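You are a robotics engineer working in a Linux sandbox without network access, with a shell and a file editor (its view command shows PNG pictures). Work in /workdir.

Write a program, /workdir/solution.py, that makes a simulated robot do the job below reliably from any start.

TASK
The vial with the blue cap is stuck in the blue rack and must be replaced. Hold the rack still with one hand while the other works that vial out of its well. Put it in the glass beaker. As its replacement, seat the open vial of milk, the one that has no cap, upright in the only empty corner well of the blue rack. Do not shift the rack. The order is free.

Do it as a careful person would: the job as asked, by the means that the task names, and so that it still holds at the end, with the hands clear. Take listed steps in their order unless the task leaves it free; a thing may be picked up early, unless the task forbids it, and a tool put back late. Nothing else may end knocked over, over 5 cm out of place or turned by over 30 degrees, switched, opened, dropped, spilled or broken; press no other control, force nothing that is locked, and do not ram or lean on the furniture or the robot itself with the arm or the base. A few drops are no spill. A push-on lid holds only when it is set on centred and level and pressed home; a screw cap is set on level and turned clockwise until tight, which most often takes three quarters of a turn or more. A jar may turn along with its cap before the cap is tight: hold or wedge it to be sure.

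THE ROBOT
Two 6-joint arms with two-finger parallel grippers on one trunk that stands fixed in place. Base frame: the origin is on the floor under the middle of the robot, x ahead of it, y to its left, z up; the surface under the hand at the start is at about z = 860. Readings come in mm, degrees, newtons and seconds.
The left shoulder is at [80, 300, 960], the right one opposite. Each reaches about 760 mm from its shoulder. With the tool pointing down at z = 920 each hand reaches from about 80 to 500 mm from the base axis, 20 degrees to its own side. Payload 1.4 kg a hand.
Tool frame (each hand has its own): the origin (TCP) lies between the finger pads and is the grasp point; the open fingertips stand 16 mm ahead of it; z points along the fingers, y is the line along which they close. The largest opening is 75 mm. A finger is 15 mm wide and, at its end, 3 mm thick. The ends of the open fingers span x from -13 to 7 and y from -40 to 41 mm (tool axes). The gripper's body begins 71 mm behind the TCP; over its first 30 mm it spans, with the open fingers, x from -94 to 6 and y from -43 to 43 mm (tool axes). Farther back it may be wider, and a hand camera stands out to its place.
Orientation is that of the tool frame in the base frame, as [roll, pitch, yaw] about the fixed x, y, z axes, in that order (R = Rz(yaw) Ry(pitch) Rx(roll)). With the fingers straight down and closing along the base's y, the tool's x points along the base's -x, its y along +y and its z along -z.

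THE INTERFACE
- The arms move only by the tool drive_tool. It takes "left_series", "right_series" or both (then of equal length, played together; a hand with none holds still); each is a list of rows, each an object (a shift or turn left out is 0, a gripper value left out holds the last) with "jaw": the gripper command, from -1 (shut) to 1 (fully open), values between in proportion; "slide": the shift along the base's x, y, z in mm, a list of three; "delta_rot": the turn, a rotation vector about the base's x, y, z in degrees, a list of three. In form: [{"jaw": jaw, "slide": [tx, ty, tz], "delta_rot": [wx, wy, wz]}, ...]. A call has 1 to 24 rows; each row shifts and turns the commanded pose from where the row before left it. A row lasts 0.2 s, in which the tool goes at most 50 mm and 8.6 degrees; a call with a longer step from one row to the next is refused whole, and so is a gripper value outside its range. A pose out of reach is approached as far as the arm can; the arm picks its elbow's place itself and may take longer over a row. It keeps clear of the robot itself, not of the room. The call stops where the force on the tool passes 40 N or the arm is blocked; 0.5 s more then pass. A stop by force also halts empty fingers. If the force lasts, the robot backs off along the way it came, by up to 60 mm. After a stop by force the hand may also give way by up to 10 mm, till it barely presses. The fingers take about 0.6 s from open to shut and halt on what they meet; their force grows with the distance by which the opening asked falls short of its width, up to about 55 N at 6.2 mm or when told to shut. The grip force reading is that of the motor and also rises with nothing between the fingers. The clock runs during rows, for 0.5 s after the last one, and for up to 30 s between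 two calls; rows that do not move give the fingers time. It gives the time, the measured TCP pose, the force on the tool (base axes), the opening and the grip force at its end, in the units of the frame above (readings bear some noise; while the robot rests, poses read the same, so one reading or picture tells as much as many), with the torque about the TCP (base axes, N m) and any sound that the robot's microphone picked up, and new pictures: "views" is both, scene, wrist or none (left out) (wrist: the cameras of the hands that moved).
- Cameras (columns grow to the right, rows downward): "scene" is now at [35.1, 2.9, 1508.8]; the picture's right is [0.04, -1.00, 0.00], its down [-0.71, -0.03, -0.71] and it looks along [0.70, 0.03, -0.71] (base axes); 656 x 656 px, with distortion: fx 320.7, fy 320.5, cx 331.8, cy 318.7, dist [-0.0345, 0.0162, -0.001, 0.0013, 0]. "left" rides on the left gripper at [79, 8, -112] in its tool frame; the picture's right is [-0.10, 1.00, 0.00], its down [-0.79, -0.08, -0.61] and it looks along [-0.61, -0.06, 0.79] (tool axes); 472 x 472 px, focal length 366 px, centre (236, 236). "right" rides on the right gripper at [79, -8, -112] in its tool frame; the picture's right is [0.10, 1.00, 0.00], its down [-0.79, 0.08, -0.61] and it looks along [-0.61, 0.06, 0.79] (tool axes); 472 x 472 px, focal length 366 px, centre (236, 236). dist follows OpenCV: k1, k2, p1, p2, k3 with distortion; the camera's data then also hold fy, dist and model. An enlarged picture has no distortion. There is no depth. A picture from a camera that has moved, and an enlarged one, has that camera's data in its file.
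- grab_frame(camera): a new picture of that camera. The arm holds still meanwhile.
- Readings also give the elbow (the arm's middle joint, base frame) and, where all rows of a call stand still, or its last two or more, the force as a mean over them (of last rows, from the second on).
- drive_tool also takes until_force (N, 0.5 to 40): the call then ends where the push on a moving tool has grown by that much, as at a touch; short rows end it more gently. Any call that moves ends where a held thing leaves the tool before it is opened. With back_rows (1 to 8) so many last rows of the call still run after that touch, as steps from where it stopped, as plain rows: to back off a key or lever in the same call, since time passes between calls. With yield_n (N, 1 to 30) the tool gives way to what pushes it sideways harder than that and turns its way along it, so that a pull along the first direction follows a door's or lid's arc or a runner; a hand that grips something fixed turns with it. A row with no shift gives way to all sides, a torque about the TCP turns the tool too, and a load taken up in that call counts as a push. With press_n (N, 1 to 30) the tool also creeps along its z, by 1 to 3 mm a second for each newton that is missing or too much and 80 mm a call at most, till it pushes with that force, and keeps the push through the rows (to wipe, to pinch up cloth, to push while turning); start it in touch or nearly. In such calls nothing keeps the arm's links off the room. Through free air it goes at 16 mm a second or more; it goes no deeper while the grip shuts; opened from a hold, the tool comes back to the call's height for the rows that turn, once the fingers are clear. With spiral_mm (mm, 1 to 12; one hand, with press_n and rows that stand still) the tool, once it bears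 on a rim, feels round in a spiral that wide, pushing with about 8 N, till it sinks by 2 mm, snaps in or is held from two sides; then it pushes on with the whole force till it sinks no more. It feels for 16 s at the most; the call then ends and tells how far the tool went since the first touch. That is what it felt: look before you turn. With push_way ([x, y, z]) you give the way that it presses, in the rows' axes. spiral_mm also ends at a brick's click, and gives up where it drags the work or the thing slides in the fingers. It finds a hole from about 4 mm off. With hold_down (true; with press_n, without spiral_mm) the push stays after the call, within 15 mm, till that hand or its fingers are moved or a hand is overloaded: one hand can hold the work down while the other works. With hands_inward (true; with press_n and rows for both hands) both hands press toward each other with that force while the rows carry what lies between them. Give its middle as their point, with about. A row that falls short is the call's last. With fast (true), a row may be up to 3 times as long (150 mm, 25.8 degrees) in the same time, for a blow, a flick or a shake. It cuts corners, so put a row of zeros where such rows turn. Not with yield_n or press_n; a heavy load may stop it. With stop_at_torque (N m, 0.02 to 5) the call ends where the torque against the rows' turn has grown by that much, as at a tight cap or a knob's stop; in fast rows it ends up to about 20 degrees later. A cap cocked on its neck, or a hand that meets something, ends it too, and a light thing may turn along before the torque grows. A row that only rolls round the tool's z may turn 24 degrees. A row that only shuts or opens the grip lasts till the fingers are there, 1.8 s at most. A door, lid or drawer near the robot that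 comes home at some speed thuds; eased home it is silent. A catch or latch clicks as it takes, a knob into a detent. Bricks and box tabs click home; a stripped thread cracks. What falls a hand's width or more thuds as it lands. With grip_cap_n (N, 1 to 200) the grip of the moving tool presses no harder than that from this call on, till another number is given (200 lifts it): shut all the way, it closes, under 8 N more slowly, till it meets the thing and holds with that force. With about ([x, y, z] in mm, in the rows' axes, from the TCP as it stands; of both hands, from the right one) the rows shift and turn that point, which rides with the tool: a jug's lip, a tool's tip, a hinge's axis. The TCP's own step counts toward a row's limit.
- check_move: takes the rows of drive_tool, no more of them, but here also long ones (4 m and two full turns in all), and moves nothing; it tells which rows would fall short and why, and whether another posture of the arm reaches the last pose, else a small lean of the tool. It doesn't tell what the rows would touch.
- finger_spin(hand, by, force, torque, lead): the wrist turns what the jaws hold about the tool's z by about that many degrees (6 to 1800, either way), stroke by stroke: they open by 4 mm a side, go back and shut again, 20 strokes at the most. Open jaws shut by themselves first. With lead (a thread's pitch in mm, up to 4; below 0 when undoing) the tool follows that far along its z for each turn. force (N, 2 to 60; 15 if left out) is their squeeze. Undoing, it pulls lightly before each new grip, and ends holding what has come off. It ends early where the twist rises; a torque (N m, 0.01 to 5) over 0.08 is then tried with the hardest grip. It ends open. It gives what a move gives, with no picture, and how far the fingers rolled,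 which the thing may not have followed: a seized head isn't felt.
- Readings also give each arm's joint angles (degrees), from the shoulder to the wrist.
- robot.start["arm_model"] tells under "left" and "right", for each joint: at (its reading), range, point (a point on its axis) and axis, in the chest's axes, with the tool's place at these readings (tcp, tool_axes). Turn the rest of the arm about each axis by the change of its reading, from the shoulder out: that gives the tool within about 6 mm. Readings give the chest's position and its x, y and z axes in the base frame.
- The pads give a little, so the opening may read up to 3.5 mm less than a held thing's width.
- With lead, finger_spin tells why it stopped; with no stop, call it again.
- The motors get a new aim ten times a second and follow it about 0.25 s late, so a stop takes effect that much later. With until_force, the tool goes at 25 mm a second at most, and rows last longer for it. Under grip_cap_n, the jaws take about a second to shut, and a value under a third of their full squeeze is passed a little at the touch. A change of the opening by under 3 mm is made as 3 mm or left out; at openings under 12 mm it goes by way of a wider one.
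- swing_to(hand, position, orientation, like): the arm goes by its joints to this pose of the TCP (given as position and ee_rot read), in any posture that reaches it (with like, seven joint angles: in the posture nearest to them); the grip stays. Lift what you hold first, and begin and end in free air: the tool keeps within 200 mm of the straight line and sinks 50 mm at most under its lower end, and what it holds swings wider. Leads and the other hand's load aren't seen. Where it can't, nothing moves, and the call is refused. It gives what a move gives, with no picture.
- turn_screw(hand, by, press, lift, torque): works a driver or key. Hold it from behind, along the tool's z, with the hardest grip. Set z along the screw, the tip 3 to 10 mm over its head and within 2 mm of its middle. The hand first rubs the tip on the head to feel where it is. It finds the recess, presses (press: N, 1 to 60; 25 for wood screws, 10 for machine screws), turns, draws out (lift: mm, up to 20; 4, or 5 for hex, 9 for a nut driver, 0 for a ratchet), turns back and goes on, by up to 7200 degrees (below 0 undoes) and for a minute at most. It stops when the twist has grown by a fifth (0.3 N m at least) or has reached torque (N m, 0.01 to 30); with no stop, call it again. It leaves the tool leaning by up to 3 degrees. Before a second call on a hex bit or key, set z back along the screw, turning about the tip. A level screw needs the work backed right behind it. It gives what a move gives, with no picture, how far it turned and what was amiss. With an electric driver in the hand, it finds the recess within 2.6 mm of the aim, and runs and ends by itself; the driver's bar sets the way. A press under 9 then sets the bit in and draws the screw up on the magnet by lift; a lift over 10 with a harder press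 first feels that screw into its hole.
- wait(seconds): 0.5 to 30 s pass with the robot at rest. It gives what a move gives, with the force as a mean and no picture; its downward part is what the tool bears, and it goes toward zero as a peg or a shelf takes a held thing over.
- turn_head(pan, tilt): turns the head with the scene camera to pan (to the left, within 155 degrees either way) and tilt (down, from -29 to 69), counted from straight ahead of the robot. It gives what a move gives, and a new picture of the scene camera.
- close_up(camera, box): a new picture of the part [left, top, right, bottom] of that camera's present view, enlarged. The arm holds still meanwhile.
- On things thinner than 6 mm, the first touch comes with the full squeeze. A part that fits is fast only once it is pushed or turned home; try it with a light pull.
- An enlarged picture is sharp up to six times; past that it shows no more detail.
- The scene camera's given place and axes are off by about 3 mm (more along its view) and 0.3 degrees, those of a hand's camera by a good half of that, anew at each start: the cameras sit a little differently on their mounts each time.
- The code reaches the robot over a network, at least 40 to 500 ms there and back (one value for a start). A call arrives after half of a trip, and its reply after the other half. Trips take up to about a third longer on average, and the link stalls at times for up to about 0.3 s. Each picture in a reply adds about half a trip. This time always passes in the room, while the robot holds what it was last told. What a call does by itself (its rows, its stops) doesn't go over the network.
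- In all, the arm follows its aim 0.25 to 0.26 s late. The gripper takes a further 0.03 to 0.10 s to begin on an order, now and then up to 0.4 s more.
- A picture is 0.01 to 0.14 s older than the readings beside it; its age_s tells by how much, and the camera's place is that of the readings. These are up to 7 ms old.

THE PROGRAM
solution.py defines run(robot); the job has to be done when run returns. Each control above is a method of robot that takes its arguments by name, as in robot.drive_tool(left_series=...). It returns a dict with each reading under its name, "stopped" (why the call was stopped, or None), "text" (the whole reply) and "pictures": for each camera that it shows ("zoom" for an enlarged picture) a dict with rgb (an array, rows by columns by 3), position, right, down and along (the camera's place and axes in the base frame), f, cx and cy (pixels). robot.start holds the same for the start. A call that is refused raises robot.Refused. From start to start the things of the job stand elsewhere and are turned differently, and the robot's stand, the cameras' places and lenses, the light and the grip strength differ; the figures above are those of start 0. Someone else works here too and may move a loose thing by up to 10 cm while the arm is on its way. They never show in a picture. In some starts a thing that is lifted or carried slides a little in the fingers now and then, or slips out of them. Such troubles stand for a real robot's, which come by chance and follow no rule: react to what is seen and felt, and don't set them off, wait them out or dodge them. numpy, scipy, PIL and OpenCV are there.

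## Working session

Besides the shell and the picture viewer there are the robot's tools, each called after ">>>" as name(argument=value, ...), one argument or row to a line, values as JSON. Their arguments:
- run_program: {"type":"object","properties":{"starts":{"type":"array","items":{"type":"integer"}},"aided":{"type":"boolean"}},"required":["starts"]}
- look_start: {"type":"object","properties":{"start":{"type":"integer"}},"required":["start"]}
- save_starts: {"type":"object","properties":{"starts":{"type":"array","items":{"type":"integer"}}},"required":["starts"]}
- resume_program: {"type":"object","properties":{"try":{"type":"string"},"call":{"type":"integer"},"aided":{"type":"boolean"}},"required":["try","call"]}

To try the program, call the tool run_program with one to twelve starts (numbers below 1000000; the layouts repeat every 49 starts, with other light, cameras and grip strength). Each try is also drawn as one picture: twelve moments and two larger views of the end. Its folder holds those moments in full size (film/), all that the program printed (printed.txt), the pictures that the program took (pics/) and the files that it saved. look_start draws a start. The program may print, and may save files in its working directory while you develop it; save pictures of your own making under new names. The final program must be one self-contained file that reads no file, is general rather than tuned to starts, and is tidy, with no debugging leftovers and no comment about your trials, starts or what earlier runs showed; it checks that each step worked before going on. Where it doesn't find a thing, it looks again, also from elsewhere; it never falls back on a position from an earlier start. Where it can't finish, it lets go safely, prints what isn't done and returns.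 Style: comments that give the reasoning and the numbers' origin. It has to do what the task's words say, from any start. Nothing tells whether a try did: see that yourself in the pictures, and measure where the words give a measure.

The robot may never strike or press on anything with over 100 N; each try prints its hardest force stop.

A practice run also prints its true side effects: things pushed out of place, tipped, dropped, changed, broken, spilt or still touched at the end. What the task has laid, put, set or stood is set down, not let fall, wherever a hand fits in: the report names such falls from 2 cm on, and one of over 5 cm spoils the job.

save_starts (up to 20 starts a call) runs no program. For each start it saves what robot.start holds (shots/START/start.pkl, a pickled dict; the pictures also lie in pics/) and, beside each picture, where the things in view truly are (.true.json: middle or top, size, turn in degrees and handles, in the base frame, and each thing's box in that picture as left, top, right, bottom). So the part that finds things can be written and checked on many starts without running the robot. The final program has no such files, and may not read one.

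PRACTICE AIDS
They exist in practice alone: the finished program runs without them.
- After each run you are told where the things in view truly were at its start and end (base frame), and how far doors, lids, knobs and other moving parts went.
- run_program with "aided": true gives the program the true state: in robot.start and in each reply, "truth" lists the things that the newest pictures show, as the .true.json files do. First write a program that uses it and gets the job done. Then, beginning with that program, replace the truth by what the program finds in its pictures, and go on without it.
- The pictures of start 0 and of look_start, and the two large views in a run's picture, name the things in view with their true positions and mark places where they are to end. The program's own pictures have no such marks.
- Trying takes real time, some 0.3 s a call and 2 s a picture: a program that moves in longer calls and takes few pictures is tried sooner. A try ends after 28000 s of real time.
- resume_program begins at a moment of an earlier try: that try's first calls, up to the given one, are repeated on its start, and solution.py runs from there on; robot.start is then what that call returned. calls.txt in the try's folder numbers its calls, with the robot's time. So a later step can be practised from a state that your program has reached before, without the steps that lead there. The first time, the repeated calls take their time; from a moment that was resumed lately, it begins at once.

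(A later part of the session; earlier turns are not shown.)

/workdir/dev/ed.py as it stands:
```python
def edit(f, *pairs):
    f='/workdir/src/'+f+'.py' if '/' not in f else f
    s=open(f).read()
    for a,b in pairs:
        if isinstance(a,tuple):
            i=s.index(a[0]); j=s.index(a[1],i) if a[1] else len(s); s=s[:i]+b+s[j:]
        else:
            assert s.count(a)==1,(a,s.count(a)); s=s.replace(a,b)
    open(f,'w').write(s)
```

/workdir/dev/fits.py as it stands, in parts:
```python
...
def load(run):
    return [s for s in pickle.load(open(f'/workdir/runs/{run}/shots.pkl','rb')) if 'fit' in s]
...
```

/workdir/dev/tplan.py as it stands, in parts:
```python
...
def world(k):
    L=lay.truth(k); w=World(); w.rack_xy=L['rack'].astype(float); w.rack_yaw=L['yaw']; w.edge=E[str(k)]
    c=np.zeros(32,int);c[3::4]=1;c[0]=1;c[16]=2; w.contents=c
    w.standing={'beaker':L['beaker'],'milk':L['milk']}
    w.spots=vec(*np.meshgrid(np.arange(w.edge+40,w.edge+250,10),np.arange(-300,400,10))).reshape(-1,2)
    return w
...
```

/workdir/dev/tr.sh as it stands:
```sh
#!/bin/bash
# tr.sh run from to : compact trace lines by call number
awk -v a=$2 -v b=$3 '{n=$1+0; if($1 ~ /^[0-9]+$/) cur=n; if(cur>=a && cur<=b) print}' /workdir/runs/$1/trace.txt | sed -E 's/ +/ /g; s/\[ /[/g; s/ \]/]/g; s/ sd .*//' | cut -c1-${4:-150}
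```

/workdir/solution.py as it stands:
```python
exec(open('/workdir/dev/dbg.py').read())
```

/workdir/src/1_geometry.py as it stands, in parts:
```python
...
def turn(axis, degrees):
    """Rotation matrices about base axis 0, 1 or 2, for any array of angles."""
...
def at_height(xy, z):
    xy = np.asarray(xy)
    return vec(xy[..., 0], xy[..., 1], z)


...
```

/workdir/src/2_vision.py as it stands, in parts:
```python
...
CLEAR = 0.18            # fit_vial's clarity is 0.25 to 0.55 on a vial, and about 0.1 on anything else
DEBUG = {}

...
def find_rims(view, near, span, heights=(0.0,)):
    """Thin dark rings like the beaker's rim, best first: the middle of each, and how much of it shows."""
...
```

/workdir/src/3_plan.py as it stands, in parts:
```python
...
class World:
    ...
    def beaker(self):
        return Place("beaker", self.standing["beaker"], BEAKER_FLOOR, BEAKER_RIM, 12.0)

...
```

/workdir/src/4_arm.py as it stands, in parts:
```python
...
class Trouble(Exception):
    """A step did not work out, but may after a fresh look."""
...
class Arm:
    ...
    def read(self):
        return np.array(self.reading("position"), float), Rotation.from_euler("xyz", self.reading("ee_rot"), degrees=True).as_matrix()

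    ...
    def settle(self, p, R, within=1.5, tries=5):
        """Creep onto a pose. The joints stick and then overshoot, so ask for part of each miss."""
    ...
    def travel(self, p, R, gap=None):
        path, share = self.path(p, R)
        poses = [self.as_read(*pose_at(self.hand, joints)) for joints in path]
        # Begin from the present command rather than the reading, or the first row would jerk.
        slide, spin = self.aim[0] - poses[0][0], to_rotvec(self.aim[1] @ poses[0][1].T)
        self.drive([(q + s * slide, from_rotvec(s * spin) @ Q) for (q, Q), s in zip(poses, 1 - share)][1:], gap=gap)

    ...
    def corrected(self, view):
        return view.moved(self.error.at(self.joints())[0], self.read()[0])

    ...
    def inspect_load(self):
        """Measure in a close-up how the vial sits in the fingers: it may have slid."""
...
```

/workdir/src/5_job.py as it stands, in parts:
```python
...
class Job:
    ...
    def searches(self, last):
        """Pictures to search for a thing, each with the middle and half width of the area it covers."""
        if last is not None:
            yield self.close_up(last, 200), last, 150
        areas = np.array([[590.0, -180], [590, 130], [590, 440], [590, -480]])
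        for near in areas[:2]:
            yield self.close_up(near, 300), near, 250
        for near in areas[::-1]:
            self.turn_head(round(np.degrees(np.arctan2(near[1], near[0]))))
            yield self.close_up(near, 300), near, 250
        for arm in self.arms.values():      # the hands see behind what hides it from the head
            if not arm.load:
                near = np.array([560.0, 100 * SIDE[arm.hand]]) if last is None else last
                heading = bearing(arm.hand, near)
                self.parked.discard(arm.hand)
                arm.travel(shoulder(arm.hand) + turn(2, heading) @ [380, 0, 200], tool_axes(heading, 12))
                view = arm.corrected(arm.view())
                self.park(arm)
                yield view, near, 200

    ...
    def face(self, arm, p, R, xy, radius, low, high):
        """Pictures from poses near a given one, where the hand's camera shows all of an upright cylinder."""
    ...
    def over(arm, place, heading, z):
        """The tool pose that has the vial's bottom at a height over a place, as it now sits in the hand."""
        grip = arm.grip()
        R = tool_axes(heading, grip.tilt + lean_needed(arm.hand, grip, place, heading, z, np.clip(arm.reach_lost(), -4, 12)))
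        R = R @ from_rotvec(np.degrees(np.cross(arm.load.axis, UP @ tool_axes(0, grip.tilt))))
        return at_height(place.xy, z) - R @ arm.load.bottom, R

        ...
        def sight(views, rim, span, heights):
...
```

>>> run_program(
  starts=[15,25,38,17,36,16],
  aided=true,
)

```text
start 15: the program ran to its end; ended at 337 s after 163 calls; force stops 0; side effects: none; picture: runs/021_start15/film.png
truly, at the start (base frame, mm): sample rack middle [583.0, 106.0, 903.0], turned 75.0 degrees; lab beaker middle [713.0, -282.0, 907.0], turned 159.0 degrees; spare vial middle [517.0, -240.0, 898.0], turned -160.0 degrees; sample vial middle [558.0, 279.0, 923.0], turned 165.0 degrees; sample vial middle [546.0, 235.0, 923.0], turned 165.0 degrees; vial cap middle [558.0, 279.0, 958.0], turned 165.0 degrees; vial cap middle [546.0, 235.0, 958.0], turned 165.0 degrees; sample vial middle [534.0, 191.0, 923.0], turned 165.0 degrees; vial cap middle [534.0, 191.0, 958.0], turned 165.0 degrees; sample vial middle [522.0, 146.0, 923.0], turned 165.0 degrees; vial cap middle [522.0, 146.0, 958.0], turned 165.0 degrees; sample vial middle [510.0, 102.0, 923.0], turned 165.0 degrees; vial cap middle [510.0, 102.0, 958.0], turned 165.0 degrees; sample vial middle [498.0, 57.0, 923.0], turned 165.0 degrees; vial cap middle [498.0, 57.0, 958.0], turned 165.0 degrees; sample vial middle [475.0, -32.0, 923.0], turned 165.0 degrees
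truly, at the end (base frame, mm): sample rack middle [583.0, 106.0, 903.0], turned 75.0 degrees; lab beaker middle [713.0, -282.0, 907.0], turned 159.0 degrees; spare vial middle [690.0, 243.0, 923.0], turned -146.0 degrees; tray 5 rack front left well top [691.0, 244.0, 885.0], turned 75.0 degrees; vial cap middle [558.0, 279.0, 958.0], turned 165.0 degrees; sample vial middle [558.0, 279.0, 923.0], turned 165.0 degrees; vial cap middle [546.0, 235.0, 958.0], turned 165.0 degrees; sample vial middle [546.0, 235.0, 923.0], turned 165.0 degrees; vial cap middle [534.0, 191.0, 958.0], turned 165.0 degrees; sample vial middle [534.0, 191.0, 923.0], turned 165.0 degrees; vial cap middle [522.0, 146.0, 958.0], turned 165.0 degrees; sample vial middle [522.0, 146.0, 923.0], turned 165.0 degrees; vial cap middle [510.0, 102.0, 958.0], turned 165.0 degrees; right bay front latch middle [742.0, 525.0, 984.0], turned to 90.0 degrees (shut 0.0, open 90.0)
truly, parts that move: right bench drawer slides from 0 (shut) to 360 (open) mm: 0 at the start, 0 to 0 on the way, 0 at the end; mixer switch turns from 0 (shut) to 60 (open) degrees: 0 at the start, 0 to 0 on the way, 0 at the end; right bay front latch turns from 0 (shut) to 90 (open) degrees: 90 at the start, 90 to 90 on the way, 90 at the end; mixer cup slides from 0 (shut) to 4 (open) mm: -0 at the start, -0 to -0 on the way, -0 at the end; kitchen scale tare button slides from 0 (shut) to 2 (open) mm: -0 at the start, -0 to -0 on the way, -0 at the end; count button slides from 0 (shut) to 3 (open) mm: -0 at the start, -0 to -0 on the way, -0 at the end
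10> plan_routes L t46 a5 b81 s+0/-10 f0 c46 > R t56 a6 b79 s+0/+0 f18 c53
10> plan_hold c26 [-138.    0.] t44.0
71> plan_routes R t56 a6 b79 s+0/+0 f18 c54
110> plan_routes L t68 a7 b69 s+0/-30 f14 c49
Done: both vials are seen in their places.

start 25: the program ran to its end; ended at 385 s after 213 calls; force stops 0; side effects: none; picture: runs/021_start25/film.png
truly, at the start (base frame, mm): sample rack middle [604.0, 93.0, 903.0], turned 89.0 degrees; lab beaker middle [652.0, -223.0, 907.0], turned -31.0 degrees; spare vial middle [555.0, -259.0, 898.0], turned 3.0 degrees; sample vial middle [538.0, 255.0, 923.0], turned 179.0 degrees; vial cap middle [538.0, 255.0, 958.0], turned 179.0 degrees; sample vial middle [537.0, 209.0, 923.0], turned 179.0 degrees; vial cap middle [537.0, 209.0, 958.0], turned 179.0 degrees; sample vial middle [536.0, 163.0, 923.0], turned 179.0 degrees; vial cap middle [536.0, 163.0, 958.0], turned 179.0 degrees; sample vial middle [535.0, 117.0, 923.0], turned 179.0 degrees; vial cap middle [535.0, 117.0, 958.0], turned 179.0 degrees; sample vial middle [535.0, 71.0, 923.0], turned 179.0 degrees; sample vial middle [532.0, -67.0, 923.0], turned 179.0 degrees; vial cap middle [535.0, 71.0, 958.0], turned 179.0 degrees; vial cap middle [532.0, -67.0, 958.0], turned 179.0 degrees; sample vial middle [534.0, 25.0, 923.0], turned 179.0 degrees
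truly, at the end (base frame, mm): sample rack middle [604.0, 93.0, 903.0], turned 89.0 degrees; lab beaker middle [653.0, -223.0, 907.0], turned -31.0 degrees; spare vial middle [676.0, 251.0, 923.0], turned 38.0 degrees; vial cap middle [538.0, 255.0, 958.0], turned 179.0 degrees; sample vial middle [538.0, 255.0, 923.0], turned 179.0 degrees; vial cap middle [537.0, 209.0, 958.0], turned 179.0 degrees; sample vial middle [537.0, 209.0, 923.0], turned 179.0 degrees; vial cap middle [536.0, 163.0, 958.0], turned 179.0 degrees; sample vial middle [536.0, 163.0, 923.0], turned 179.0 degrees; vial cap middle [535.0, 117.0, 958.0], turned 179.0 degrees; right bay front latch middle [742.0, 525.0, 984.0], turned to 90.0 degrees (shut 0.0, open 90.0)
truly, parts that move: right bench drawer slides from 0 (shut) to 360 (open) mm: 0 at the start, 0 to 0 on the way, 0 at the end; mixer switch turns from 0 (shut) to 60 (open) degrees: 0 at the start, 0 to 0 on the way, 0 at the end; right bay front latch turns from 0 (shut) to 90 (open) degrees: 90 at the start, 90 to 90 on the way, 90 at the end; mixer cup slides from 0 (shut) to 4 (open) mm: -0 at the start, -0 to -0 on the way, -0 at the end; count button slides from 0 (shut) to 3 (open) mm: -0 at the start, -0 to -0 on the way, -0 at the end
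10> plan_routes L t48 a9 b80 s+10/+10 f0 c69 > R t48 a5 b80 s+0/+0 f16 c41
10> plan_hold c28 [-138.   -0.] t48.0
73> plan_routes R t48 a5 b80 s+0/+0 f16 c41
120> plan_routes R t40 a5 b65 s+0/+0 f0 c1 > L t62 a7 b70 s+0/-20 f16 c34
162> plan_routes L t62 a7 b70 s+0/-20 f16 c35
Done: both vials are seen in their places.

start 38: the program ran to its end; ended at 218 s after 131 calls; force stops 0; side effects: none; picture: runs/021_start38/film.png
truly, at the start (base frame, mm): sample rack middle [540.0, 205.0, 902.0], turned -91.0 degrees; lab beaker middle [674.0, -58.0, 907.0], turned -33.0 degrees; spare vial middle [558.0, -163.0, 898.0], turned -10.0 degrees; vial cap middle [470.0, 183.0, 957.0], turned -1.0 degrees; sample vial middle [610.0, 273.0, 923.0], turned -1.0 degrees; sample vial middle [611.0, 319.0, 923.0], turned -1.0 degrees; sample vial middle [609.0, 227.0, 923.0], turned -1.0 degrees; vial cap middle [610.0, 273.0, 958.0], turned -1.0 degrees; vial cap middle [610.0, 319.0, 958.0], turned -1.0 degrees; sample vial middle [611.0, 365.0, 923.0], turned -1.0 degrees; vial cap middle [609.0, 227.0, 958.0], turned -1.0 degrees; vial cap middle [611.0, 365.0, 958.0], turned -1.0 degrees; sample vial middle [608.0, 181.0, 923.0], turned -1.0 degrees; vial cap middle [608.0, 181.0, 958.0], turned -1.0 degrees; sample vial middle [608.0, 135.0, 923.0], turned -1.0 degrees; vial cap middle [608.0, 135.0, 958.0], turned -1.0 degrees
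truly, at the end (base frame, mm): sample rack middle [540.0, 205.0, 902.0], turned -91.0 degrees; spare vial middle [678.0, -54.0, 902.0], turned -39.0 degrees; lab beaker middle [673.0, -57.0, 907.0], turned -32.0 degrees; spare vial middle [466.0, 46.0, 922.0], turned 17.0 degrees; vial cap middle [473.0, 367.0, 957.0], turned -1.0 degrees; sample vial middle [473.0, 367.0, 922.0], turned -1.0 degrees; vial cap middle [611.0, 365.0, 958.0], turned -1.0 degrees; sample vial middle [611.0, 365.0, 923.0], turned -1.0 degrees; vial cap middle [610.0, 319.0, 958.0], turned -1.0 degrees; sample vial middle [611.0, 319.0, 923.0], turned -1.0 degrees; vial cap middle [610.0, 273.0, 958.0], turned -1.0 degrees; sample vial middle [610.0, 273.0, 923.0], turned -1.0 degrees; vial cap middle [609.0, 227.0, 958.0], turned -1.0 degrees; sample vial middle [609.0, 227.0, 923.0], turned -1.0 degrees; vial cap middle [608.0, 181.0, 958.0], turned -1.0 degrees
truly, parts that move: right bench drawer slides from 0 (shut) to 360 (open) mm: 0 at the start, 0 to 0 on the way, 0 at the end; mixer switch turns from 0 (shut) to 60 (open) degrees: 0 at the start, 0 to 0 on the way, 0 at the end; mixer cup slides from 0 (shut) to 4 (open) mm: -0 at the start, -0 to -0 on the way, -0 at the end
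10> plan_routes R t65 a7 b81 s+10/+0 f18 c69
10> plan_hold c40 [-138.  -46.] t56.0
10> plan_hold c22 [92. 46.] t16.0
Setback: the beaker is not where it was.
79> plan_routes R t48 a5 b68 s+0/+0 f16 c13
Done: both vials are seen in their places.

start 17: the program ran to its end; ended at 214 s after 124 calls; force stops 0; side effects: none; picture: runs/021_start17/film.png
truly, at the start (base frame, mm): sample rack middle [566.0, 186.0, 903.0], turned -169.0 degrees; lab beaker middle [640.0, -20.0, 907.0], turned -88.0 degrees; spare vial middle [436.0, -10.0, 898.0], turned -99.0 degrees; vial cap middle [530.0, 249.0, 958.0], turned -79.0 degrees; sample vial middle [421.0, 88.0, 923.0], turned -79.0 degrees; vial cap middle [421.0, 88.0, 958.0], turned -79.0 degrees; vial cap middle [466.0, 96.0, 958.0], turned -79.0 degrees; vial cap middle [511.0, 105.0, 958.0], turned -79.0 degrees; vial cap middle [557.0, 114.0, 958.0], turned -79.0 degrees; vial cap middle [711.0, 284.0, 958.0], turned -79.0 degrees; right bay front latch middle [692.0, 575.0, 984.0], turned to 90.0 degrees (shut 0.0, open 90.0); mixer switch middle [698.0, -90.0, 896.0], turned to 0.0 degrees (shut 0.0, open 60.0); right bench drawer middle [552.0, -13.0, 718.0], slid to 0.0 (shut 0.0, open 360.0); vial cap middle [602.0, 123.0, 958.0], turned -79.0 degrees; middle bench drawer middle [552.0, 700.0, 718.0], slid to 0.0 (shut 0.0, open 360.0); vortex mixer plug middle [778.0, -318.0, 935.0], turned 180.0 degrees
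truly, at the end (base frame, mm): sample rack middle [566.0, 186.0, 903.0], turned -169.0 degrees; lab beaker middle [641.0, -22.0, 907.0], turned -89.0 degrees; spare vial middle [397.0, 223.0, 923.0], turned -62.0 degrees; tray 5 rack front left well top [395.0, 223.0, 885.0], turned -169.0 degrees; right bay front latch middle [692.0, 575.0, 984.0], turned to 90.0 degrees (shut 0.0, open 90.0); vial cap middle [421.0, 88.0, 958.0], turned -79.0 degrees; vial cap middle [466.0, 96.0, 958.0], turned -79.0 degrees; sample vial middle [421.0, 88.0, 923.0], turned -79.0 degrees; vial cap middle [511.0, 105.0, 958.0], turned -79.0 degrees; sample vial middle [466.0, 96.0, 923.0], turned -79.0 degrees
truly, parts that move: right bay front latch turns from 0 (shut) to 90 (open) degrees: 90 at the start, 90 to 90 on the way, 90 at the end; mixer switch turns from 0 (shut) to 60 (open) degrees: 0 at the start, 0 to 0 on the way, 0 at the end; right bench drawer slides from 0 (shut) to 360 (open) mm: 0 at the start, 0 to 0 on the way, 0 at the end; middle bench drawer slides from 0 (shut) to 360 (open) mm: 0 at the start, 0 to 0 on the way, 0 at the end; mixer cup slides from 0 (shut) to 4 (open) mm: -0 at the start, -0 to -0 on the way, -0 at the end; count button slides from 0 (shut) to 3 (open) mm: -0 at the start, -0 to -0 on the way, -0 at the end
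10> plan_routes L t59 a6 b79 s+0/+10 f18 c65
10> plan_hold c55 [-46.  -0.] t62.0
!! 62 beaker moved [ 1. -2.  0.]
72> plan_routes L t36 a4 b70 s-10/+0 f16 c15
Done: both vials are seen in their places.

start 36: the program ran to its end; ended at 366 s after 219 calls; force stops 0; side effects: none; picture: runs/021_start36/film.png
truly, at the start (base frame, mm): sample rack middle [610.0, 173.0, 903.0], turned 91.0 degrees; lab beaker middle [661.0, -234.0, 907.0], turned -108.0 degrees; spare vial middle [470.0, -332.0, 898.0], turned 1.0 degrees; sample vial middle [538.0, 286.0, 923.0], turned -178.0 degrees; sample vial middle [539.0, 240.0, 923.0], turned -178.0 degrees; vial cap middle [538.0, 286.0, 958.0], turned -178.0 degrees; vial cap middle [537.0, 332.0, 958.0], turned -178.0 degrees; vial cap middle [539.0, 240.0, 958.0], turned -178.0 degrees; sample vial middle [540.0, 194.0, 923.0], turned -178.0 degrees; vial cap middle [540.0, 194.0, 958.0], turned -178.0 degrees; sample vial middle [542.0, 148.0, 923.0], turned -178.0 degrees; vial cap middle [542.0, 148.0, 958.0], turned -178.0 degrees; sample vial middle [543.0, 102.0, 923.0], turned -178.0 degrees; vial cap middle [543.0, 102.0, 958.0], turned -178.0 degrees; sample vial middle [544.0, 56.0, 923.0], turned -178.0 degrees; vial cap middle [544.0, 56.0, 958.0], turned -178.0 degrees
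truly, at the end (base frame, mm): sample rack middle [610.0, 173.0, 903.0], turned 91.0 degrees; lab beaker middle [661.0, -234.0, 907.0], turned -108.0 degrees; spare vial middle [675.0, 335.0, 923.0], turned 52.0 degrees; vial cap middle [538.0, 333.0, 958.0], turned -179.0 degrees; sample vial middle [538.0, 333.0, 923.0], turned -179.0 degrees; vial cap middle [539.0, 287.0, 958.0], turned -179.0 degrees; sample vial middle [539.0, 287.0, 923.0], turned -179.0 degrees; vial cap middle [540.0, 241.0, 958.0], turned -179.0 degrees; sample vial middle [540.0, 241.0, 923.0], turned -179.0 degrees; vial cap middle [541.0, 194.0, 958.0], turned -179.0 degrees; sample vial middle [541.0, 194.0, 923.0], turned -179.0 degrees; vial cap middle [542.0, 149.0, 958.0], turned -179.0 degrees; sample vial middle [542.0, 149.0, 923.0], turned -179.0 degrees
truly, parts that move: right bench drawer slides from 0 (shut) to 360 (open) mm: 0 at the start, 0 to 0 on the way, 0 at the end; count button slides from 0 (shut) to 3 (open) mm: -0 at the start, -0 to -0 on the way, -0 at the end; right bay front latch turns from 0 (shut) to 90 (open) degrees: 90 at the start, 90 to 90 on the way, 90 at the end; mixer switch turns from 0 (shut) to 60 (open) degrees: 0 at the start, 0 to 0 on the way, 0 at the end; mixer cup slides from 0 (shut) to 4 (open) mm: -0 at the start, -0 to -0 on the way, -0 at the end
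10> plan_routes L t46 a9 b81 s+0/+0 f0 c53 > R t50 a6 b80 s+0/+0 f16 c43
10> plan_hold c37 [-138.   -0.] t59.0
!! 23 rack moved [0. 0. 0.] 1.0
!! 37 rack moved [0. 0. 0.] 0.0
79> plan_routes R t50 a6 b80 s+0/+0 f16 c43
125> plan_routes R t36 a4 b66 s+0/+0 f0 c1 > L t59 a6 b63 s+0/-20 f16 c31
169> plan_routes L t59 a6 b63 s+0/-20 f16 c31
Done: both vials are seen in their places.

start 16: the program ran to its end; ended at 327 s after 177 calls; force stops 0; side effects: none; picture: runs/021_start16/film.png
truly, at the start (base frame, mm): sample rack middle [602.0, 202.0, 903.0], turned 84.0 degrees; lab beaker middle [623.0, -111.0, 907.0], turned -5.0 degrees; spare vial middle [466.0, -151.0, 898.0], turned -129.0 degrees; sample vial middle [541.0, 278.0, 923.0], turned 174.0 degrees; sample vial middle [536.0, 232.0, 923.0], turned 174.0 degrees; vial cap middle [541.0, 278.0, 958.0], turned 174.0 degrees; vial cap middle [546.0, 324.0, 958.0], turned 174.0 degrees; vial cap middle [536.0, 232.0, 958.0], turned 174.0 degrees; sample vial middle [531.0, 186.0, 923.0], turned 174.0 degrees; vial cap middle [531.0, 186.0, 958.0], turned 174.0 degrees; sample vial middle [526.0, 141.0, 923.0], turned 174.0 degrees; vial cap middle [526.0, 141.0, 958.0], turned 174.0 degrees; sample vial middle [521.0, 95.0, 923.0], turned 174.0 degrees; vial cap middle [521.0, 95.0, 958.0], turned 174.0 degrees; sample vial middle [516.0, 49.0, 923.0], turned 174.0 degrees; vial cap middle [516.0, 49.0, 958.0], turned 174.0 degrees
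truly, at the end (base frame, mm): sample rack middle [602.0, 202.0, 903.0], turned 84.0 degrees; lab beaker middle [623.0, -111.0, 907.0], turned -6.0 degrees; spare vial middle [687.0, 354.0, 923.0], turned -94.0 degrees; vial cap middle [550.0, 369.0, 958.0], turned 174.0 degrees; vial cap middle [546.0, 324.0, 958.0], turned 174.0 degrees; sample vial middle [550.0, 369.0, 923.0], turned 174.0 degrees; sample vial middle [546.0, 324.0, 923.0], turned 174.0 degrees; vial cap middle [541.0, 278.0, 958.0], turned 174.0 degrees; sample vial middle [541.0, 278.0, 923.0], turned 174.0 degrees; vial cap middle [536.0, 232.0, 958.0], turned 174.0 degrees; sample vial middle [536.0, 232.0, 923.0], turned 174.0 degrees; vial cap middle [531.0, 186.0, 958.0], turned 174.0 degrees; sample vial middle [531.0, 186.0, 923.0], turned 174.0 degrees; vial cap middle [526.0, 141.0, 958.0], turned 174.0 degrees; sample vial middle [526.0, 141.0, 923.0], turned 174.0 degrees
truly, parts that move: right bench drawer slides from 0 (shut) to 360 (open) mm: 0 at the start, 0 to 0 on the way, 0 at the end; mixer switch turns from 0 (shut) to 60 (open) degrees: 0 at the start, 0 to 0 on the way, 0 at the end; mixer cup slides from 0 (shut) to 4 (open) mm: -0 at the start, -0 to -0 on the way, -0 at the end; right bay front latch turns from 0 (shut) to 90 (open) degrees: 90 at the start, 90 to 90 on the way, 90 at the end; count button slides from 0 (shut) to 3 (open) mm: -0 at the start, -0 to -0 on the way, -0 at the end
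10> plan_routes L t46 a5 b81 s+0/+0 f0 c37 > R t48 a5 b80 s+0/+0 f16 c41
10> plan_hold c35 [-138.   -0.] t56.0
77> plan_routes R t48 a5 b80 s+0/+0 f16 c41
121> plan_routes L t65 a7 b66 s+0/-30 f14 c39
Done: both vials are seen in their places.
```

```bash
cd /workdir; cat > dev/chk.py <<'E'
import sys,pickle,glob,numpy as np
np.set_printoptions(precision=0,suppress=True)
for d in sorted(glob.glob(f'/workdir/runs/{sys.argv[1]}_*')):
    S=pickle.load(open(d+'/shots.pkl','rb')); o=d.split('/')[-1].ljust(14)
    V=lambda s:[x for x in s['truth'] if x['name']=='spare vial']
    for who,vial,floor in(('put_in_be','blue',863),('seat','milk',885)):
        ss=[s for s in S if s['who']==who and s['load'] and V(s) and 'fit' not in s]
        if ss:
            s=ss[-1]; v=min(V(s),key=lambda x:np.linalg.norm(x['mine']-s['pose'][0])); o+=' %s fall %2d t%d'%(vial,v['centre'][2]-38-floor,v['tilt'])
    last={}
    for s in S:
        for x in s['truth']:
            if x['name']=='lab beaker': last['beaker']=x
    fin=[s for s in S if s['n']>S[-1]['n']-4 and s['who'].startswith('head')]; vs={tuple(x['centre']):x for s in fin for x in V(s)}
    for x in vs.values(): o+=' | z%d t%d dB%d'%(x['centre'][2]-38,x['tilt'],np.linalg.norm(np.subtract(x['centre'],last['beaker']['centre'])[:2]))
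    print(o)
E
python dev/chk.py 021; python dev/chk.py 020;  dev/tr.sh 021_start38 52 80 140 | grep -v "^ plan"; sed -i 's/^DEBUG = {}$/DEBUG = {}  #DBG/; s/^\(    DEBUG.update.*\)$/\1  #DBG/' src/2_vision.py; sed -i 's/^        arm.view()$/        arm.view()  #DBG/' src/5_job.py; grep -n DBG src/*.py | cut -c1-80
cat > dev/build.sh <<'E'
#!/bin/bash
cd /workdir; cat src/*.py | grep -v '#DBG' > solution.py; python -c "import ast;ast.parse(open('solution.py').read())"; wc solution.py
E
chmod +x dev/build.sh
```

```text
021_start15    blue fall 16 t2 milk fall  4 t0 | z885 t0 dB525
021_start16    blue fall 18 t2 milk fall  4 t1 | z885 t0 dB469
021_start17    blue fall 14 t4 milk fall 10 t1 | z864 t0 dB3 | z885 t0 dB345
021_start25    blue fall 19 t1 milk fall  2 t0 | z885 t0 dB474
021_start36    blue fall 18 t1 milk fall 16 t0 | z885 t0 dB569
021_start38    blue fall 16 t1 milk fall  7 t1 | z864 t0 dB5 | z884 t0 dB231
020_start10    blue fall 13 t1 milk fall  3 t1 | z885 t0 dB514
020_start15    | z-21 t90 dB924 | z860 t0 dB200
020_start17    blue fall 18 t0 milk fall  8 t1 | z885 t0 dB345
020_start25    blue fall 16 t1 milk fall  8 t1 | z885 t0 dB513
020_start3     blue fall 17 t1 milk fall  2 t1 | z864 t0 dB3 | z885 t0 dB268
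020_start38    milk fall  9 t1
020_start40    blue fall 17 t4 milk fall  4 t4 | z885 t0 dB352
020_start8     blue fall 15 t1 milk fall  9 t0 | z885 t0 dB348
 52 97.7 R lower [668.2 -60.6 1016.1] b[675.7 -57.8 931.7] lag [2.4 -1. -12.2] [-0.5 1.3 0.1] F [8 3 1] gap 39.5 53
 53 99.1 R lower [667.3 -60.7 1008.3] b[674.8 -57.8 923.9] lag [1.7 -0.9 -10.9] [-0.4 1.3 -0.] F [7 2 0] gap 39.5 53
 54 view put_in_be TRUE vial[670.1 -54.9 923.] t2 beaker[669.1 -56.9] vial[553.1 -161.9 860.] t0
 rim [672.4 -61.9 954.8] 0.67
 55 fit blue [671.8 -59.1 923.1] moved [-3.2 -0.1 -0.8] lean [2. -0.1] 0.45 ERR [1.4 -4.6 0.1] tilt 2
 56 103.0 R lower [668.2 -61.2 999.3] b[674.8 -59. 914.2] lag [2.1 0.1 -9.3] [-0.3 1.1 -0.2] F [1 1 0] gap 39.5 53
 57 104.6 R lower [667.2 -62. 988.3] b[674. -59.5 903.2] lag [1.5 0.6 -10.1] [-0.3 1.3 -0.2] F [6 3 1] gap 39.5 53
 58 106.2 R lower [667.3 -63.2 980.9] b[674.5 -60.4 895.9] lag [1.3 0.3 -7.3] [-0.3 1.3 -0.2] F [6 2 1] gap 39.5 53
 59 107.6 R lower [667.7 -62.9 975.6] b[675.4 -59.9 890.7] lag [1.3 0.7 -3.3] [-0.1 1.1 -0.3] F [3 2 0] gap 39.5 53
 60 108.8 R lower [667.4 -63. 971.3] b[675.5 -60.2 886.4] lag [1. 0.8 -3.7] [0. 0.6 -0.2] F [4 2 0] gap 39.5 53
 61 110.0 R lower [667.4 -62.9 970.3] b[675.5 -60. 885.3] lag [0.7 1.2 -0.8] [0.1 0.4 -0.1] F [3 2 0] gap 39.5 53
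 62 111.2 R lower [667.3 -63.5 968.4] b[675.5 -60.5 883.4] lag [0.5 0.9 1.3] [0.3 0.1 -0.1] F [-2 -1 0] gap 39.5 53
 63 112.5 R lower [667.6 -63.4 968.3] b[675.8 -60.5 883.4] lag [0.5 0.9 5.2] [0.4 -0.3 -0.] F [2 1 1] gap 39.5 53
 64 113.7 R lower [666.7 -63.7 965.9] b[674.5 -61. 880.9] lag [-0.3 0.6 6.6] [0.3 -0.3 0.] F [-3 -1 0] gap 39.5 53
 65 114.9 R lower [667.2 -63.5 963.] b[674.8 -60.9 878.] lag [-0.4 0.6 7.7] [0.3 -0.3 0.1] F [-4 -1 1] gap 39.5 53
 66 116.1 R lower [668.1 -63.2 962.2] b[676.2 -60.5 877.2] lag [0.1 0.8 10.1] [0.4 -0.7 0.1] F [0 0 2] gap 39.5 53
 67 view put_in_be TRUE vial[672.1 -53.9 879.] t1 beaker[669.1 -56.9] vial[553.1 -161.9 860.] t0
 68 118.3 R put_in_be [668. -63.3 961.8] lag [0. 0.7 9.7] [0.4 -0.6 0.2] F [-3 -1 1] gap 45.2 0
 69 120.8 R put_in_be [668.8 -63.5 982.1] lag [0.8 0.5 -4.2] [0. 0.2 0.1] F [2 3 -1] gap 45.2 0
 70 view put_in_be TRUE vial[673.1 -52.9 864.] t0 beaker[668.1 -55.9] vial[553.1 -161.9 860.] t0
 rim [671. -63.2 950.8] 0.27
Setback: the beaker is not where it was.
 71 123.5 R back_off [668.5 -63. 996.9] lag [0.4 0.9 -7.6] [-0.1 0.6 0.2] F [-1 -1 -1] gap 45.2 0
 72 125.5 R back_off [655. -68. 1044.2] lag [1.9 1.9 -13.3] [-0.3 1.1 0.2] F [-1 0 -4] gap 45.2 0
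 74 131.8 R park [303.7 -481.7 1080.6] lag [4.1 -1. 0.7] [-0.2 -0.1 0.3] F [4 -3 4] gap 45.2 0
 75 head TRUE vial[673.1 -52.9 864.] t0 beaker[668.1 -55.9] vial[553.1 -161.9 860.] t0
 76 head TRUE vial[673.1 -52.9 864.] t0 beaker[668.1 -55.9] vial[553.1 -161.9 860.] t0
 find_beaker [669.3 -57.] 0.37
 77 head TRUE vial[673.1 -52.9 864.] t0 beaker[668.1 -55.9] vial[553.1 -161.9 860.] t0
 find_beaker [669.1 -57.6] 0.42
 78 head TRUE vial[673.1 -52.9 864.] t0 beaker[668.1 -55.9] vial[553.1 -161.9 860.] t0
 find_cap [680.5 -52.8] 0.79
 79 head TRUE vial[673.1 -52.9 864.] t0 beaker[668.1 -55.9] vial[553.1 -161.9 860.] t0
 find_milk [553.8 -161.8] 1.00
79> plan_routes R t48 a5 b68 s+0/+0 f16 c13
 80 139.0 R face [471.5 -187.1 988.] lag [0.5 -2.2 4.1] [0.3 -0.1 -0.6] F [-2 -1 0] gap 64.2 0
src/2_vision.py:27:DEBUG = {}  #DBG
src/2_vision.py:309:    DEBUG.update(edges=np.zeros((0, 2)), pixels=edge_pixels(
src/5_job.py:351:        arm.view()  #DBG
src/5_job.py:382:        arm.view()  #DBG
```

```bash
cd /workdir/dev; cat > e1.py <<'E'
from ed import edit
edit('5_job',("""            if sight([arm.corrected(arm.view())], rim + 10 * UP, 14, 16)[0][2] < rim[2] + 9:
                break
""","""            found, share = next(find_rims(arm.corrected(arm.view()), rim[:2], 14, rim[2] - BEAKER_RIM + np.arange(-6, 27, 2.0)))
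            if share < 0.2 or found[2] < rim[2] + 9:
                break
"""),
(("        def sight(views","        arm.travel(*self.over(arm, place, heading, CARRY_HEIGHT))\n        arm.inspect_load()\n        arm.settle(*self.over(arm, place, heading, rim[2] + 6)"),'''        def sight(views, rim, span, heights):
            for view in views:
                found, share = next(find_rims(view, rim[:2], span, rim[2] - BEAKER_RIM + np.arange(-heights, heights + 1, 2.0)))
                if share > 0.28:
                    # Seen so flat, the rim looks 3 mm nearer than it is.
                    self.world.standing["beaker"] = found[:2] + 3 * turn(2, heading)[:2, 0]
                    return found, self.world.beaker()
            raise Trouble("the beaker is not where it was")

        views = self.face(arm, *self.over(arm, place, heading, CARRY_HEIGHT), place.xy, BEAKER_R + 6, BEAKER_RIM, BEAKER_RIM)
        rim, place = sight(views, at_height(place.xy, BEAKER_RIM), 30, 10)
'''))
E
python e1.py; ./build.sh
```

```text
 1586 10642 84200 solution.py
```

>>> run_program(
  starts=[55,61],
)

```text
start 55: the program ran to its end; ended at 366 s after 199 calls; force stops 0; side effects: none; picture: runs/022_start55/film.png
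truly, at the start (base frame, mm): sample rack middle [713.0, 125.0, 903.0], turned 170.0 degrees; lab beaker middle [600.0, -318.0, 907.0], turned -137.0 degrees; spare vial middle [481.0, -144.0, 898.0], turned -115.0 degrees; sample vial middle [543.0, 84.0, 923.0], turned -99.0 degrees; vial cap middle [543.0, 84.0, 958.0], turned -99.0 degrees; vial cap middle [588.0, 76.0, 958.0], turned -99.0 degrees; right bench drawer middle [602.0, -113.0, 718.0], slid to 0.0 (shut 0.0, open 360.0); vial cap middle [702.0, 197.0, 958.0], turned -99.0 degrees; vial cap middle [634.0, 68.0, 958.0], turned -99.0 degrees; mixer switch middle [748.0, -190.0, 896.0], turned to 0.0 degrees (shut 0.0, open 60.0); vial cap middle [679.0, 61.0, 958.0], turned -99.0 degrees; count button middle [778.0, 295.0, 932.0], slid to -0.0 (shut 0.0, open 3.0); right bay front latch middle [742.0, 475.0, 984.0], turned to 90.0 degrees (shut 0.0, open 90.0); middle bench drawer middle [602.0, 600.0, 718.0], slid to 0.0 (shut 0.0, open 360.0); vial cap middle [724.0, 53.0, 958.0], turned -99.0 degrees; vortex mixer cord middle [843.0, -327.0, 870.0]
truly, at the end (base frame, mm): sample rack middle [713.0, 125.0, 903.0], turned 170.0 degrees; lab beaker middle [600.0, -320.0, 907.0], turned -137.0 degrees; spare vial middle [568.0, 220.0, 923.0], turned -76.0 degrees; vial cap middle [599.0, -319.0, 937.0], turned -142.0 degrees
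truly, parts that move: right bench drawer slides from 0 (shut) to 360 (open) mm: 0 at the start, 0 to 0 on the way, 0 at the end; mixer switch turns from 0 (shut) to 60 (open) degrees: 0 at the start, 0 to 0 on the way, 0 at the end; count button slides from 0 (shut) to 3 (open) mm: -0 at the start, -0 to -0 on the way, -0 at the end; right bay front latch turns from 0 (shut) to 90 (open) degrees: 90 at the start, 90 to 90 on the way, 90 at the end; middle bench drawer slides from 0 (shut) to 360 (open) mm: 0 at the start, 0 to 0 on the way, 0 at the end; mixer cup slides from 0 (shut) to 4 (open) mm: -0 at the start, -0 to -0 on the way, -0 at the end
Setback: the blue-capped vial did not go into the beaker.
Done: both vials are seen in their places.

start 61: the program ran to its end; ended at 470 s after 234 calls; force stops 0; side effects: none; picture: runs/022_start61/film.png
truly, at the start (base frame, mm): sample rack middle [509.0, 150.0, 903.0], turned 103.0 degrees; lab beaker middle [600.0, -276.0, 907.0], turned -170.0 degrees; spare vial middle [498.0, -108.0, 898.0], turned -128.0 degrees; tray 5 rack front left well top [541.0, 322.0, 885.0], turned 103.0 degrees; sample vial middle [406.0, 292.0, 923.0], turned -167.0 degrees; vial cap middle [406.0, 292.0, 958.0], turned -167.0 degrees; sample vial middle [416.0, 247.0, 923.0], turned -167.0 degrees; vial cap middle [416.0, 247.0, 958.0], turned -167.0 degrees; sample vial middle [426.0, 202.0, 923.0], turned -167.0 degrees; vial cap middle [426.0, 202.0, 958.0], turned -167.0 degrees; sample vial middle [437.0, 157.0, 923.0], turned -167.0 degrees; vial cap middle [437.0, 157.0, 958.0], turned -167.0 degrees; sample vial middle [477.0, -22.0, 923.0], turned -167.0 degrees; vial cap middle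 [477.0, -22.0, 958.0], turned -167.0 degrees; vial cap middle [571.0, 188.0, 958.0], turned -167.0 degrees; sample vial middle [447.0, 112.0, 923.0], turned -167.0 degrees
truly, at the end (base frame, mm): sample rack middle [509.0, 150.0, 903.0], turned 103.0 degrees; lab beaker middle [600.0, -276.0, 907.0], turned -171.0 degrees; spare vial middle [498.0, -108.0, 898.0], turned -128.0 degrees; tray 5 rack front left well top [541.0, 322.0, 885.0], turned 103.0 degrees; vial cap middle [406.0, 292.0, 958.0], turned -167.0 degrees; sample vial middle [406.0, 292.0, 923.0], turned -167.0 degrees; vial cap middle [416.0, 247.0, 958.0], turned -167.0 degrees; sample vial middle [416.0, 247.0, 923.0], turned -167.0 degrees; vial cap middle [426.0, 202.0, 958.0], turned -167.0 degrees; sample vial middle [426.0, 202.0, 923.0], turned -167.0 degrees; vial cap middle [437.0, 157.0, 958.0], turned -167.0 degrees; sample vial middle [437.0, 157.0, 923.0], turned -167.0 degrees; vial cap middle [602.0, -276.0, 937.0], turned 166.0 degrees; right bay front latch middle [692.0, 525.0, 984.0], turned to 90.0 degrees (shut 0.0, open 90.0); vial cap middle [447.0, 112.0, 958.0], turned -167.0 degrees; sample vial middle [447.0, 112.0, 923.0], turned -167.0 degrees
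truly, parts that move: right bench drawer slides from 0 (shut) to 360 (open) mm: 0 at the start, 0 to 0 on the way, 0 at the end; mixer switch turns from 0 (shut) to 60 (open) degrees: 0 at the start, 0 to 0 on the way, 0 at the end; right bay front latch turns from 0 (shut) to 90 (open) degrees: 90 at the start, 90 to 90 on the way, 90 at the end; mixer cup slides from 0 (shut) to 4 (open) mm: -0 at the start, -0 to -0 on the way, -0 at the end
Setback: the vial of milk is not where it was.
Setback: the vial of milk is not where it was.
Setback: the vial of milk is not where it was.
Setback: the vial of milk is not where it was.
Setback: the vial of milk is not where it was.
Setback: the vial of milk is not where it was.
Setback: the vial of milk is not where it was.
Setback: the vial of milk is not where it was.
Not done: the vial of milk is not in the corner well.
```

```bash
cd /workdir; cp solution.py dev/fallback_022.py; cp dev/sol_dbg.py solution.py; cat solution.py; tail -60 runs/022_start61/calls.txt | cut -c1-120 | sed -n 1,14p; ls runs/022_start61/pics | tail -30 | tr '\n' ' '
```

```text
exec(open('/workdir/dev/dbg.py').read())
175 349.6 s drive_tool
176 351.0 s drive_tool
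177 351.2 s close_up
178 352.1 s close_up
179 352.7 s close_up
180 353.2 s close_up
181 360.2 s drive_tool
182 361.3 s drive_tool
183 364.6 s drive_tool
184 365.8 s drive_tool
185 368.9 s drive_tool
186 370.8 s drive_tool
187 372.1 s drive_tool
188 373.3 s drive_tool
249_zoom.json 249_zoom.png 250_zoom.json 250_zoom.png 251_zoom.json 251_zoom.png 252_zoom.json 252_zoom.png 255_left.json 255_left.png 258_left.json 258_left.png 263_zoom.json 263_zoom.png 264_zoom.json 264_zoom.png 265_zoom.json 265_zoom.png 266_zoom.json 266_zoom.png 269_left.json 269_left.png 271_zoom.json 271_zoom.png 272_zoom.json 272_zoom.png 273_zoom.json 273_zoom.png 274_zoom.json 274_zoom.png 
```

>>> run_program(
  starts=[55,61],
  aided=true,
)

```text
start 55: the program ran to its end; ended at 328 s after 178 calls; force stops 0; side effects: none; picture: runs/023_start55/film.png
truly, at the start (base frame, mm): sample rack middle [713.0, 125.0, 903.0], turned 170.0 degrees; lab beaker middle [600.0, -318.0, 907.0], turned -137.0 degrees; spare vial middle [481.0, -144.0, 898.0], turned -115.0 degrees; sample vial middle [543.0, 84.0, 923.0], turned -99.0 degrees; vial cap middle [543.0, 84.0, 958.0], turned -99.0 degrees; vial cap middle [588.0, 76.0, 958.0], turned -99.0 degrees; right bench drawer middle [602.0, -113.0, 718.0], slid to 0.0 (shut 0.0, open 360.0); vial cap middle [702.0, 197.0, 958.0], turned -99.0 degrees; vial cap middle [634.0, 68.0, 958.0], turned -99.0 degrees; mixer switch middle [748.0, -190.0, 896.0], turned to 0.0 degrees (shut 0.0, open 60.0); vial cap middle [679.0, 61.0, 958.0], turned -99.0 degrees; count button middle [778.0, 295.0, 932.0], slid to -0.0 (shut 0.0, open 3.0); right bay front latch middle [742.0, 475.0, 984.0], turned to 90.0 degrees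 (shut 0.0, open 90.0); middle bench drawer middle [602.0, 600.0, 718.0], slid to 0.0 (shut 0.0, open 360.0); vial cap middle [724.0, 53.0, 958.0], turned -99.0 degrees; vortex mixer cord middle [843.0, -327.0, 870.0]
truly, at the end (base frame, mm): sample rack middle [713.0, 125.0, 903.0], turned 170.0 degrees; lab beaker middle [600.0, -320.0, 907.0], turned -137.0 degrees; spare vial middle [567.0, 218.0, 923.0], turned -76.0 degrees; tray 5 rack front left well top [566.0, 220.0, 885.0], turned 170.0 degrees; vial cap middle [600.0, -320.0, 937.0], turned -142.0 degrees
truly, parts that move: right bench drawer slides from 0 (shut) to 360 (open) mm: 0 at the start, 0 to 0 on the way, 0 at the end; mixer switch turns from 0 (shut) to 60 (open) degrees: 0 at the start, 0 to 0 on the way, 0 at the end; count button slides from 0 (shut) to 3 (open) mm: -0 at the start, -0 to -0 on the way, -0 at the end; right bay front latch turns from 0 (shut) to 90 (open) degrees: 90 at the start, 90 to 90 on the way, 90 at the end; middle bench drawer slides from 0 (shut) to 360 (open) mm: 0 at the start, 0 to 0 on the way, 0 at the end; mixer cup slides from 0 (shut) to 4 (open) mm: -0 at the start, -0 to -0 on the way, -0 at the end
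10> plan_routes L t68 a7 b77 s-20/+0 f0 c29 > R t46 a5 b81 s+0/+0 f16 c30
10> plan_hold c45 [138.   0.] t65.0
!! 25 rack moved [0. 0. 0.] 1.0
!! 36 rack moved [0. 0. 0.] 0.0
76> plan_routes R t46 a5 b81 s+0/+0 f16 c30
122> plan_routes L t56 a6 b67 s+0/+0 f16 c21
Done: both vials are seen in their places.

start 61: the program ran to its end; ended at 474 s after 236 calls; force stops 0; side effects: none; picture: runs/023_start61/film.png
truly, at the start (base frame, mm): sample rack middle [509.0, 150.0, 903.0], turned 103.0 degrees; lab beaker middle [600.0, -276.0, 907.0], turned -170.0 degrees; spare vial middle [498.0, -108.0, 898.0], turned -128.0 degrees; tray 5 rack front left well top [541.0, 322.0, 885.0], turned 103.0 degrees; sample vial middle [406.0, 292.0, 923.0], turned -167.0 degrees; vial cap middle [406.0, 292.0, 958.0], turned -167.0 degrees; sample vial middle [416.0, 247.0, 923.0], turned -167.0 degrees; vial cap middle [416.0, 247.0, 958.0], turned -167.0 degrees; sample vial middle [426.0, 202.0, 923.0], turned -167.0 degrees; vial cap middle [426.0, 202.0, 958.0], turned -167.0 degrees; sample vial middle [437.0, 157.0, 923.0], turned -167.0 degrees; vial cap middle [437.0, 157.0, 958.0], turned -167.0 degrees; sample vial middle [477.0, -22.0, 923.0], turned -167.0 degrees; vial cap middle [477.0, -22.0, 958.0], turned -167.0 degrees; vial cap middle [571.0, 188.0, 958.0], turned -167.0 degrees; sample vial middle [447.0, 112.0, 923.0], turned -167.0 degrees
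truly, at the end (base frame, mm): sample rack middle [509.0, 150.0, 903.0], turned 103.0 degrees; lab beaker middle [600.0, -277.0, 907.0], turned -171.0 degrees; spare vial middle [498.0, -108.0, 898.0], turned -128.0 degrees; tray 5 rack front left well top [541.0, 322.0, 885.0], turned 103.0 degrees; vial cap middle [406.0, 292.0, 958.0], turned -167.0 degrees; sample vial middle [406.0, 292.0, 923.0], turned -167.0 degrees; vial cap middle [416.0, 247.0, 958.0], turned -167.0 degrees; sample vial middle [416.0, 247.0, 923.0], turned -167.0 degrees; vial cap middle [426.0, 202.0, 958.0], turned -167.0 degrees; sample vial middle [426.0, 202.0, 923.0], turned -167.0 degrees; vial cap middle [437.0, 157.0, 958.0], turned -167.0 degrees; sample vial middle [437.0, 157.0, 923.0], turned -167.0 degrees; vial cap middle [601.0, -277.0, 937.0], turned 165.0 degrees; right bay front latch middle [692.0, 525.0, 984.0], turned to 90.0 degrees (shut 0.0, open 90.0); vial cap middle [447.0, 112.0, 958.0], turned -167.0 degrees; sample vial middle [447.0, 112.0, 923.0], turned -167.0 degrees
truly, parts that move: right bench drawer slides from 0 (shut) to 360 (open) mm: 0 at the start, 0 to 0 on the way, 0 at the end; mixer switch turns from 0 (shut) to 60 (open) degrees: 0 at the start, 0 to 0 on the way, 0 at the end; right bay front latch turns from 0 (shut) to 90 (open) degrees: 90 at the start, 90 to 90 on the way, 90 at the end; mixer cup slides from 0 (shut) to 4 (open) mm: -0 at the start, -0 to -0 on the way, -0 at the end
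10> plan_routes L t52 a6 b80 s-30/+0 f0 c18 > R t46 a5 b81 s+0/+0 f16 c30
10> plan_hold c26 [-92.  -0.] t48.0
78> plan_routes R t46 a5 b81 s+0/+0 f16 c30
125> plan_routes L t44 a5 b77 s-10/+0 f9 c31
Setback: the vial of milk is not where it was.
132> plan_routes L t44 a5 b77 s-10/+0 f9 c32
Setback: the vial of milk is not where it was.
139> plan_routes L t44 a5 b77 s-10/+0 f9 c32
Setback: the vial of milk is not where it was.
152> plan_routes L t44 a5 b77 s-10/+0 f9 c32
Setback: the vial of milk is not where it was.
169> plan_routes L t44 a5 b77 s-10/+0 f9 c32
Setback: the vial of milk is not where it was.
186> plan_routes L t44 a5 b77 s-10/+0 f9 c32
Setback: the vial of milk is not where it was.
202> plan_routes L t44 a5 b77 s-10/+0 f9 c32
Setback: the vial of milk is not where it was.
216> plan_routes L t44 a5 b77 s-10/+0 f9 c32
Setback: the vial of milk is not where it was.
Not done: the vial of milk is not in the corner well.
```

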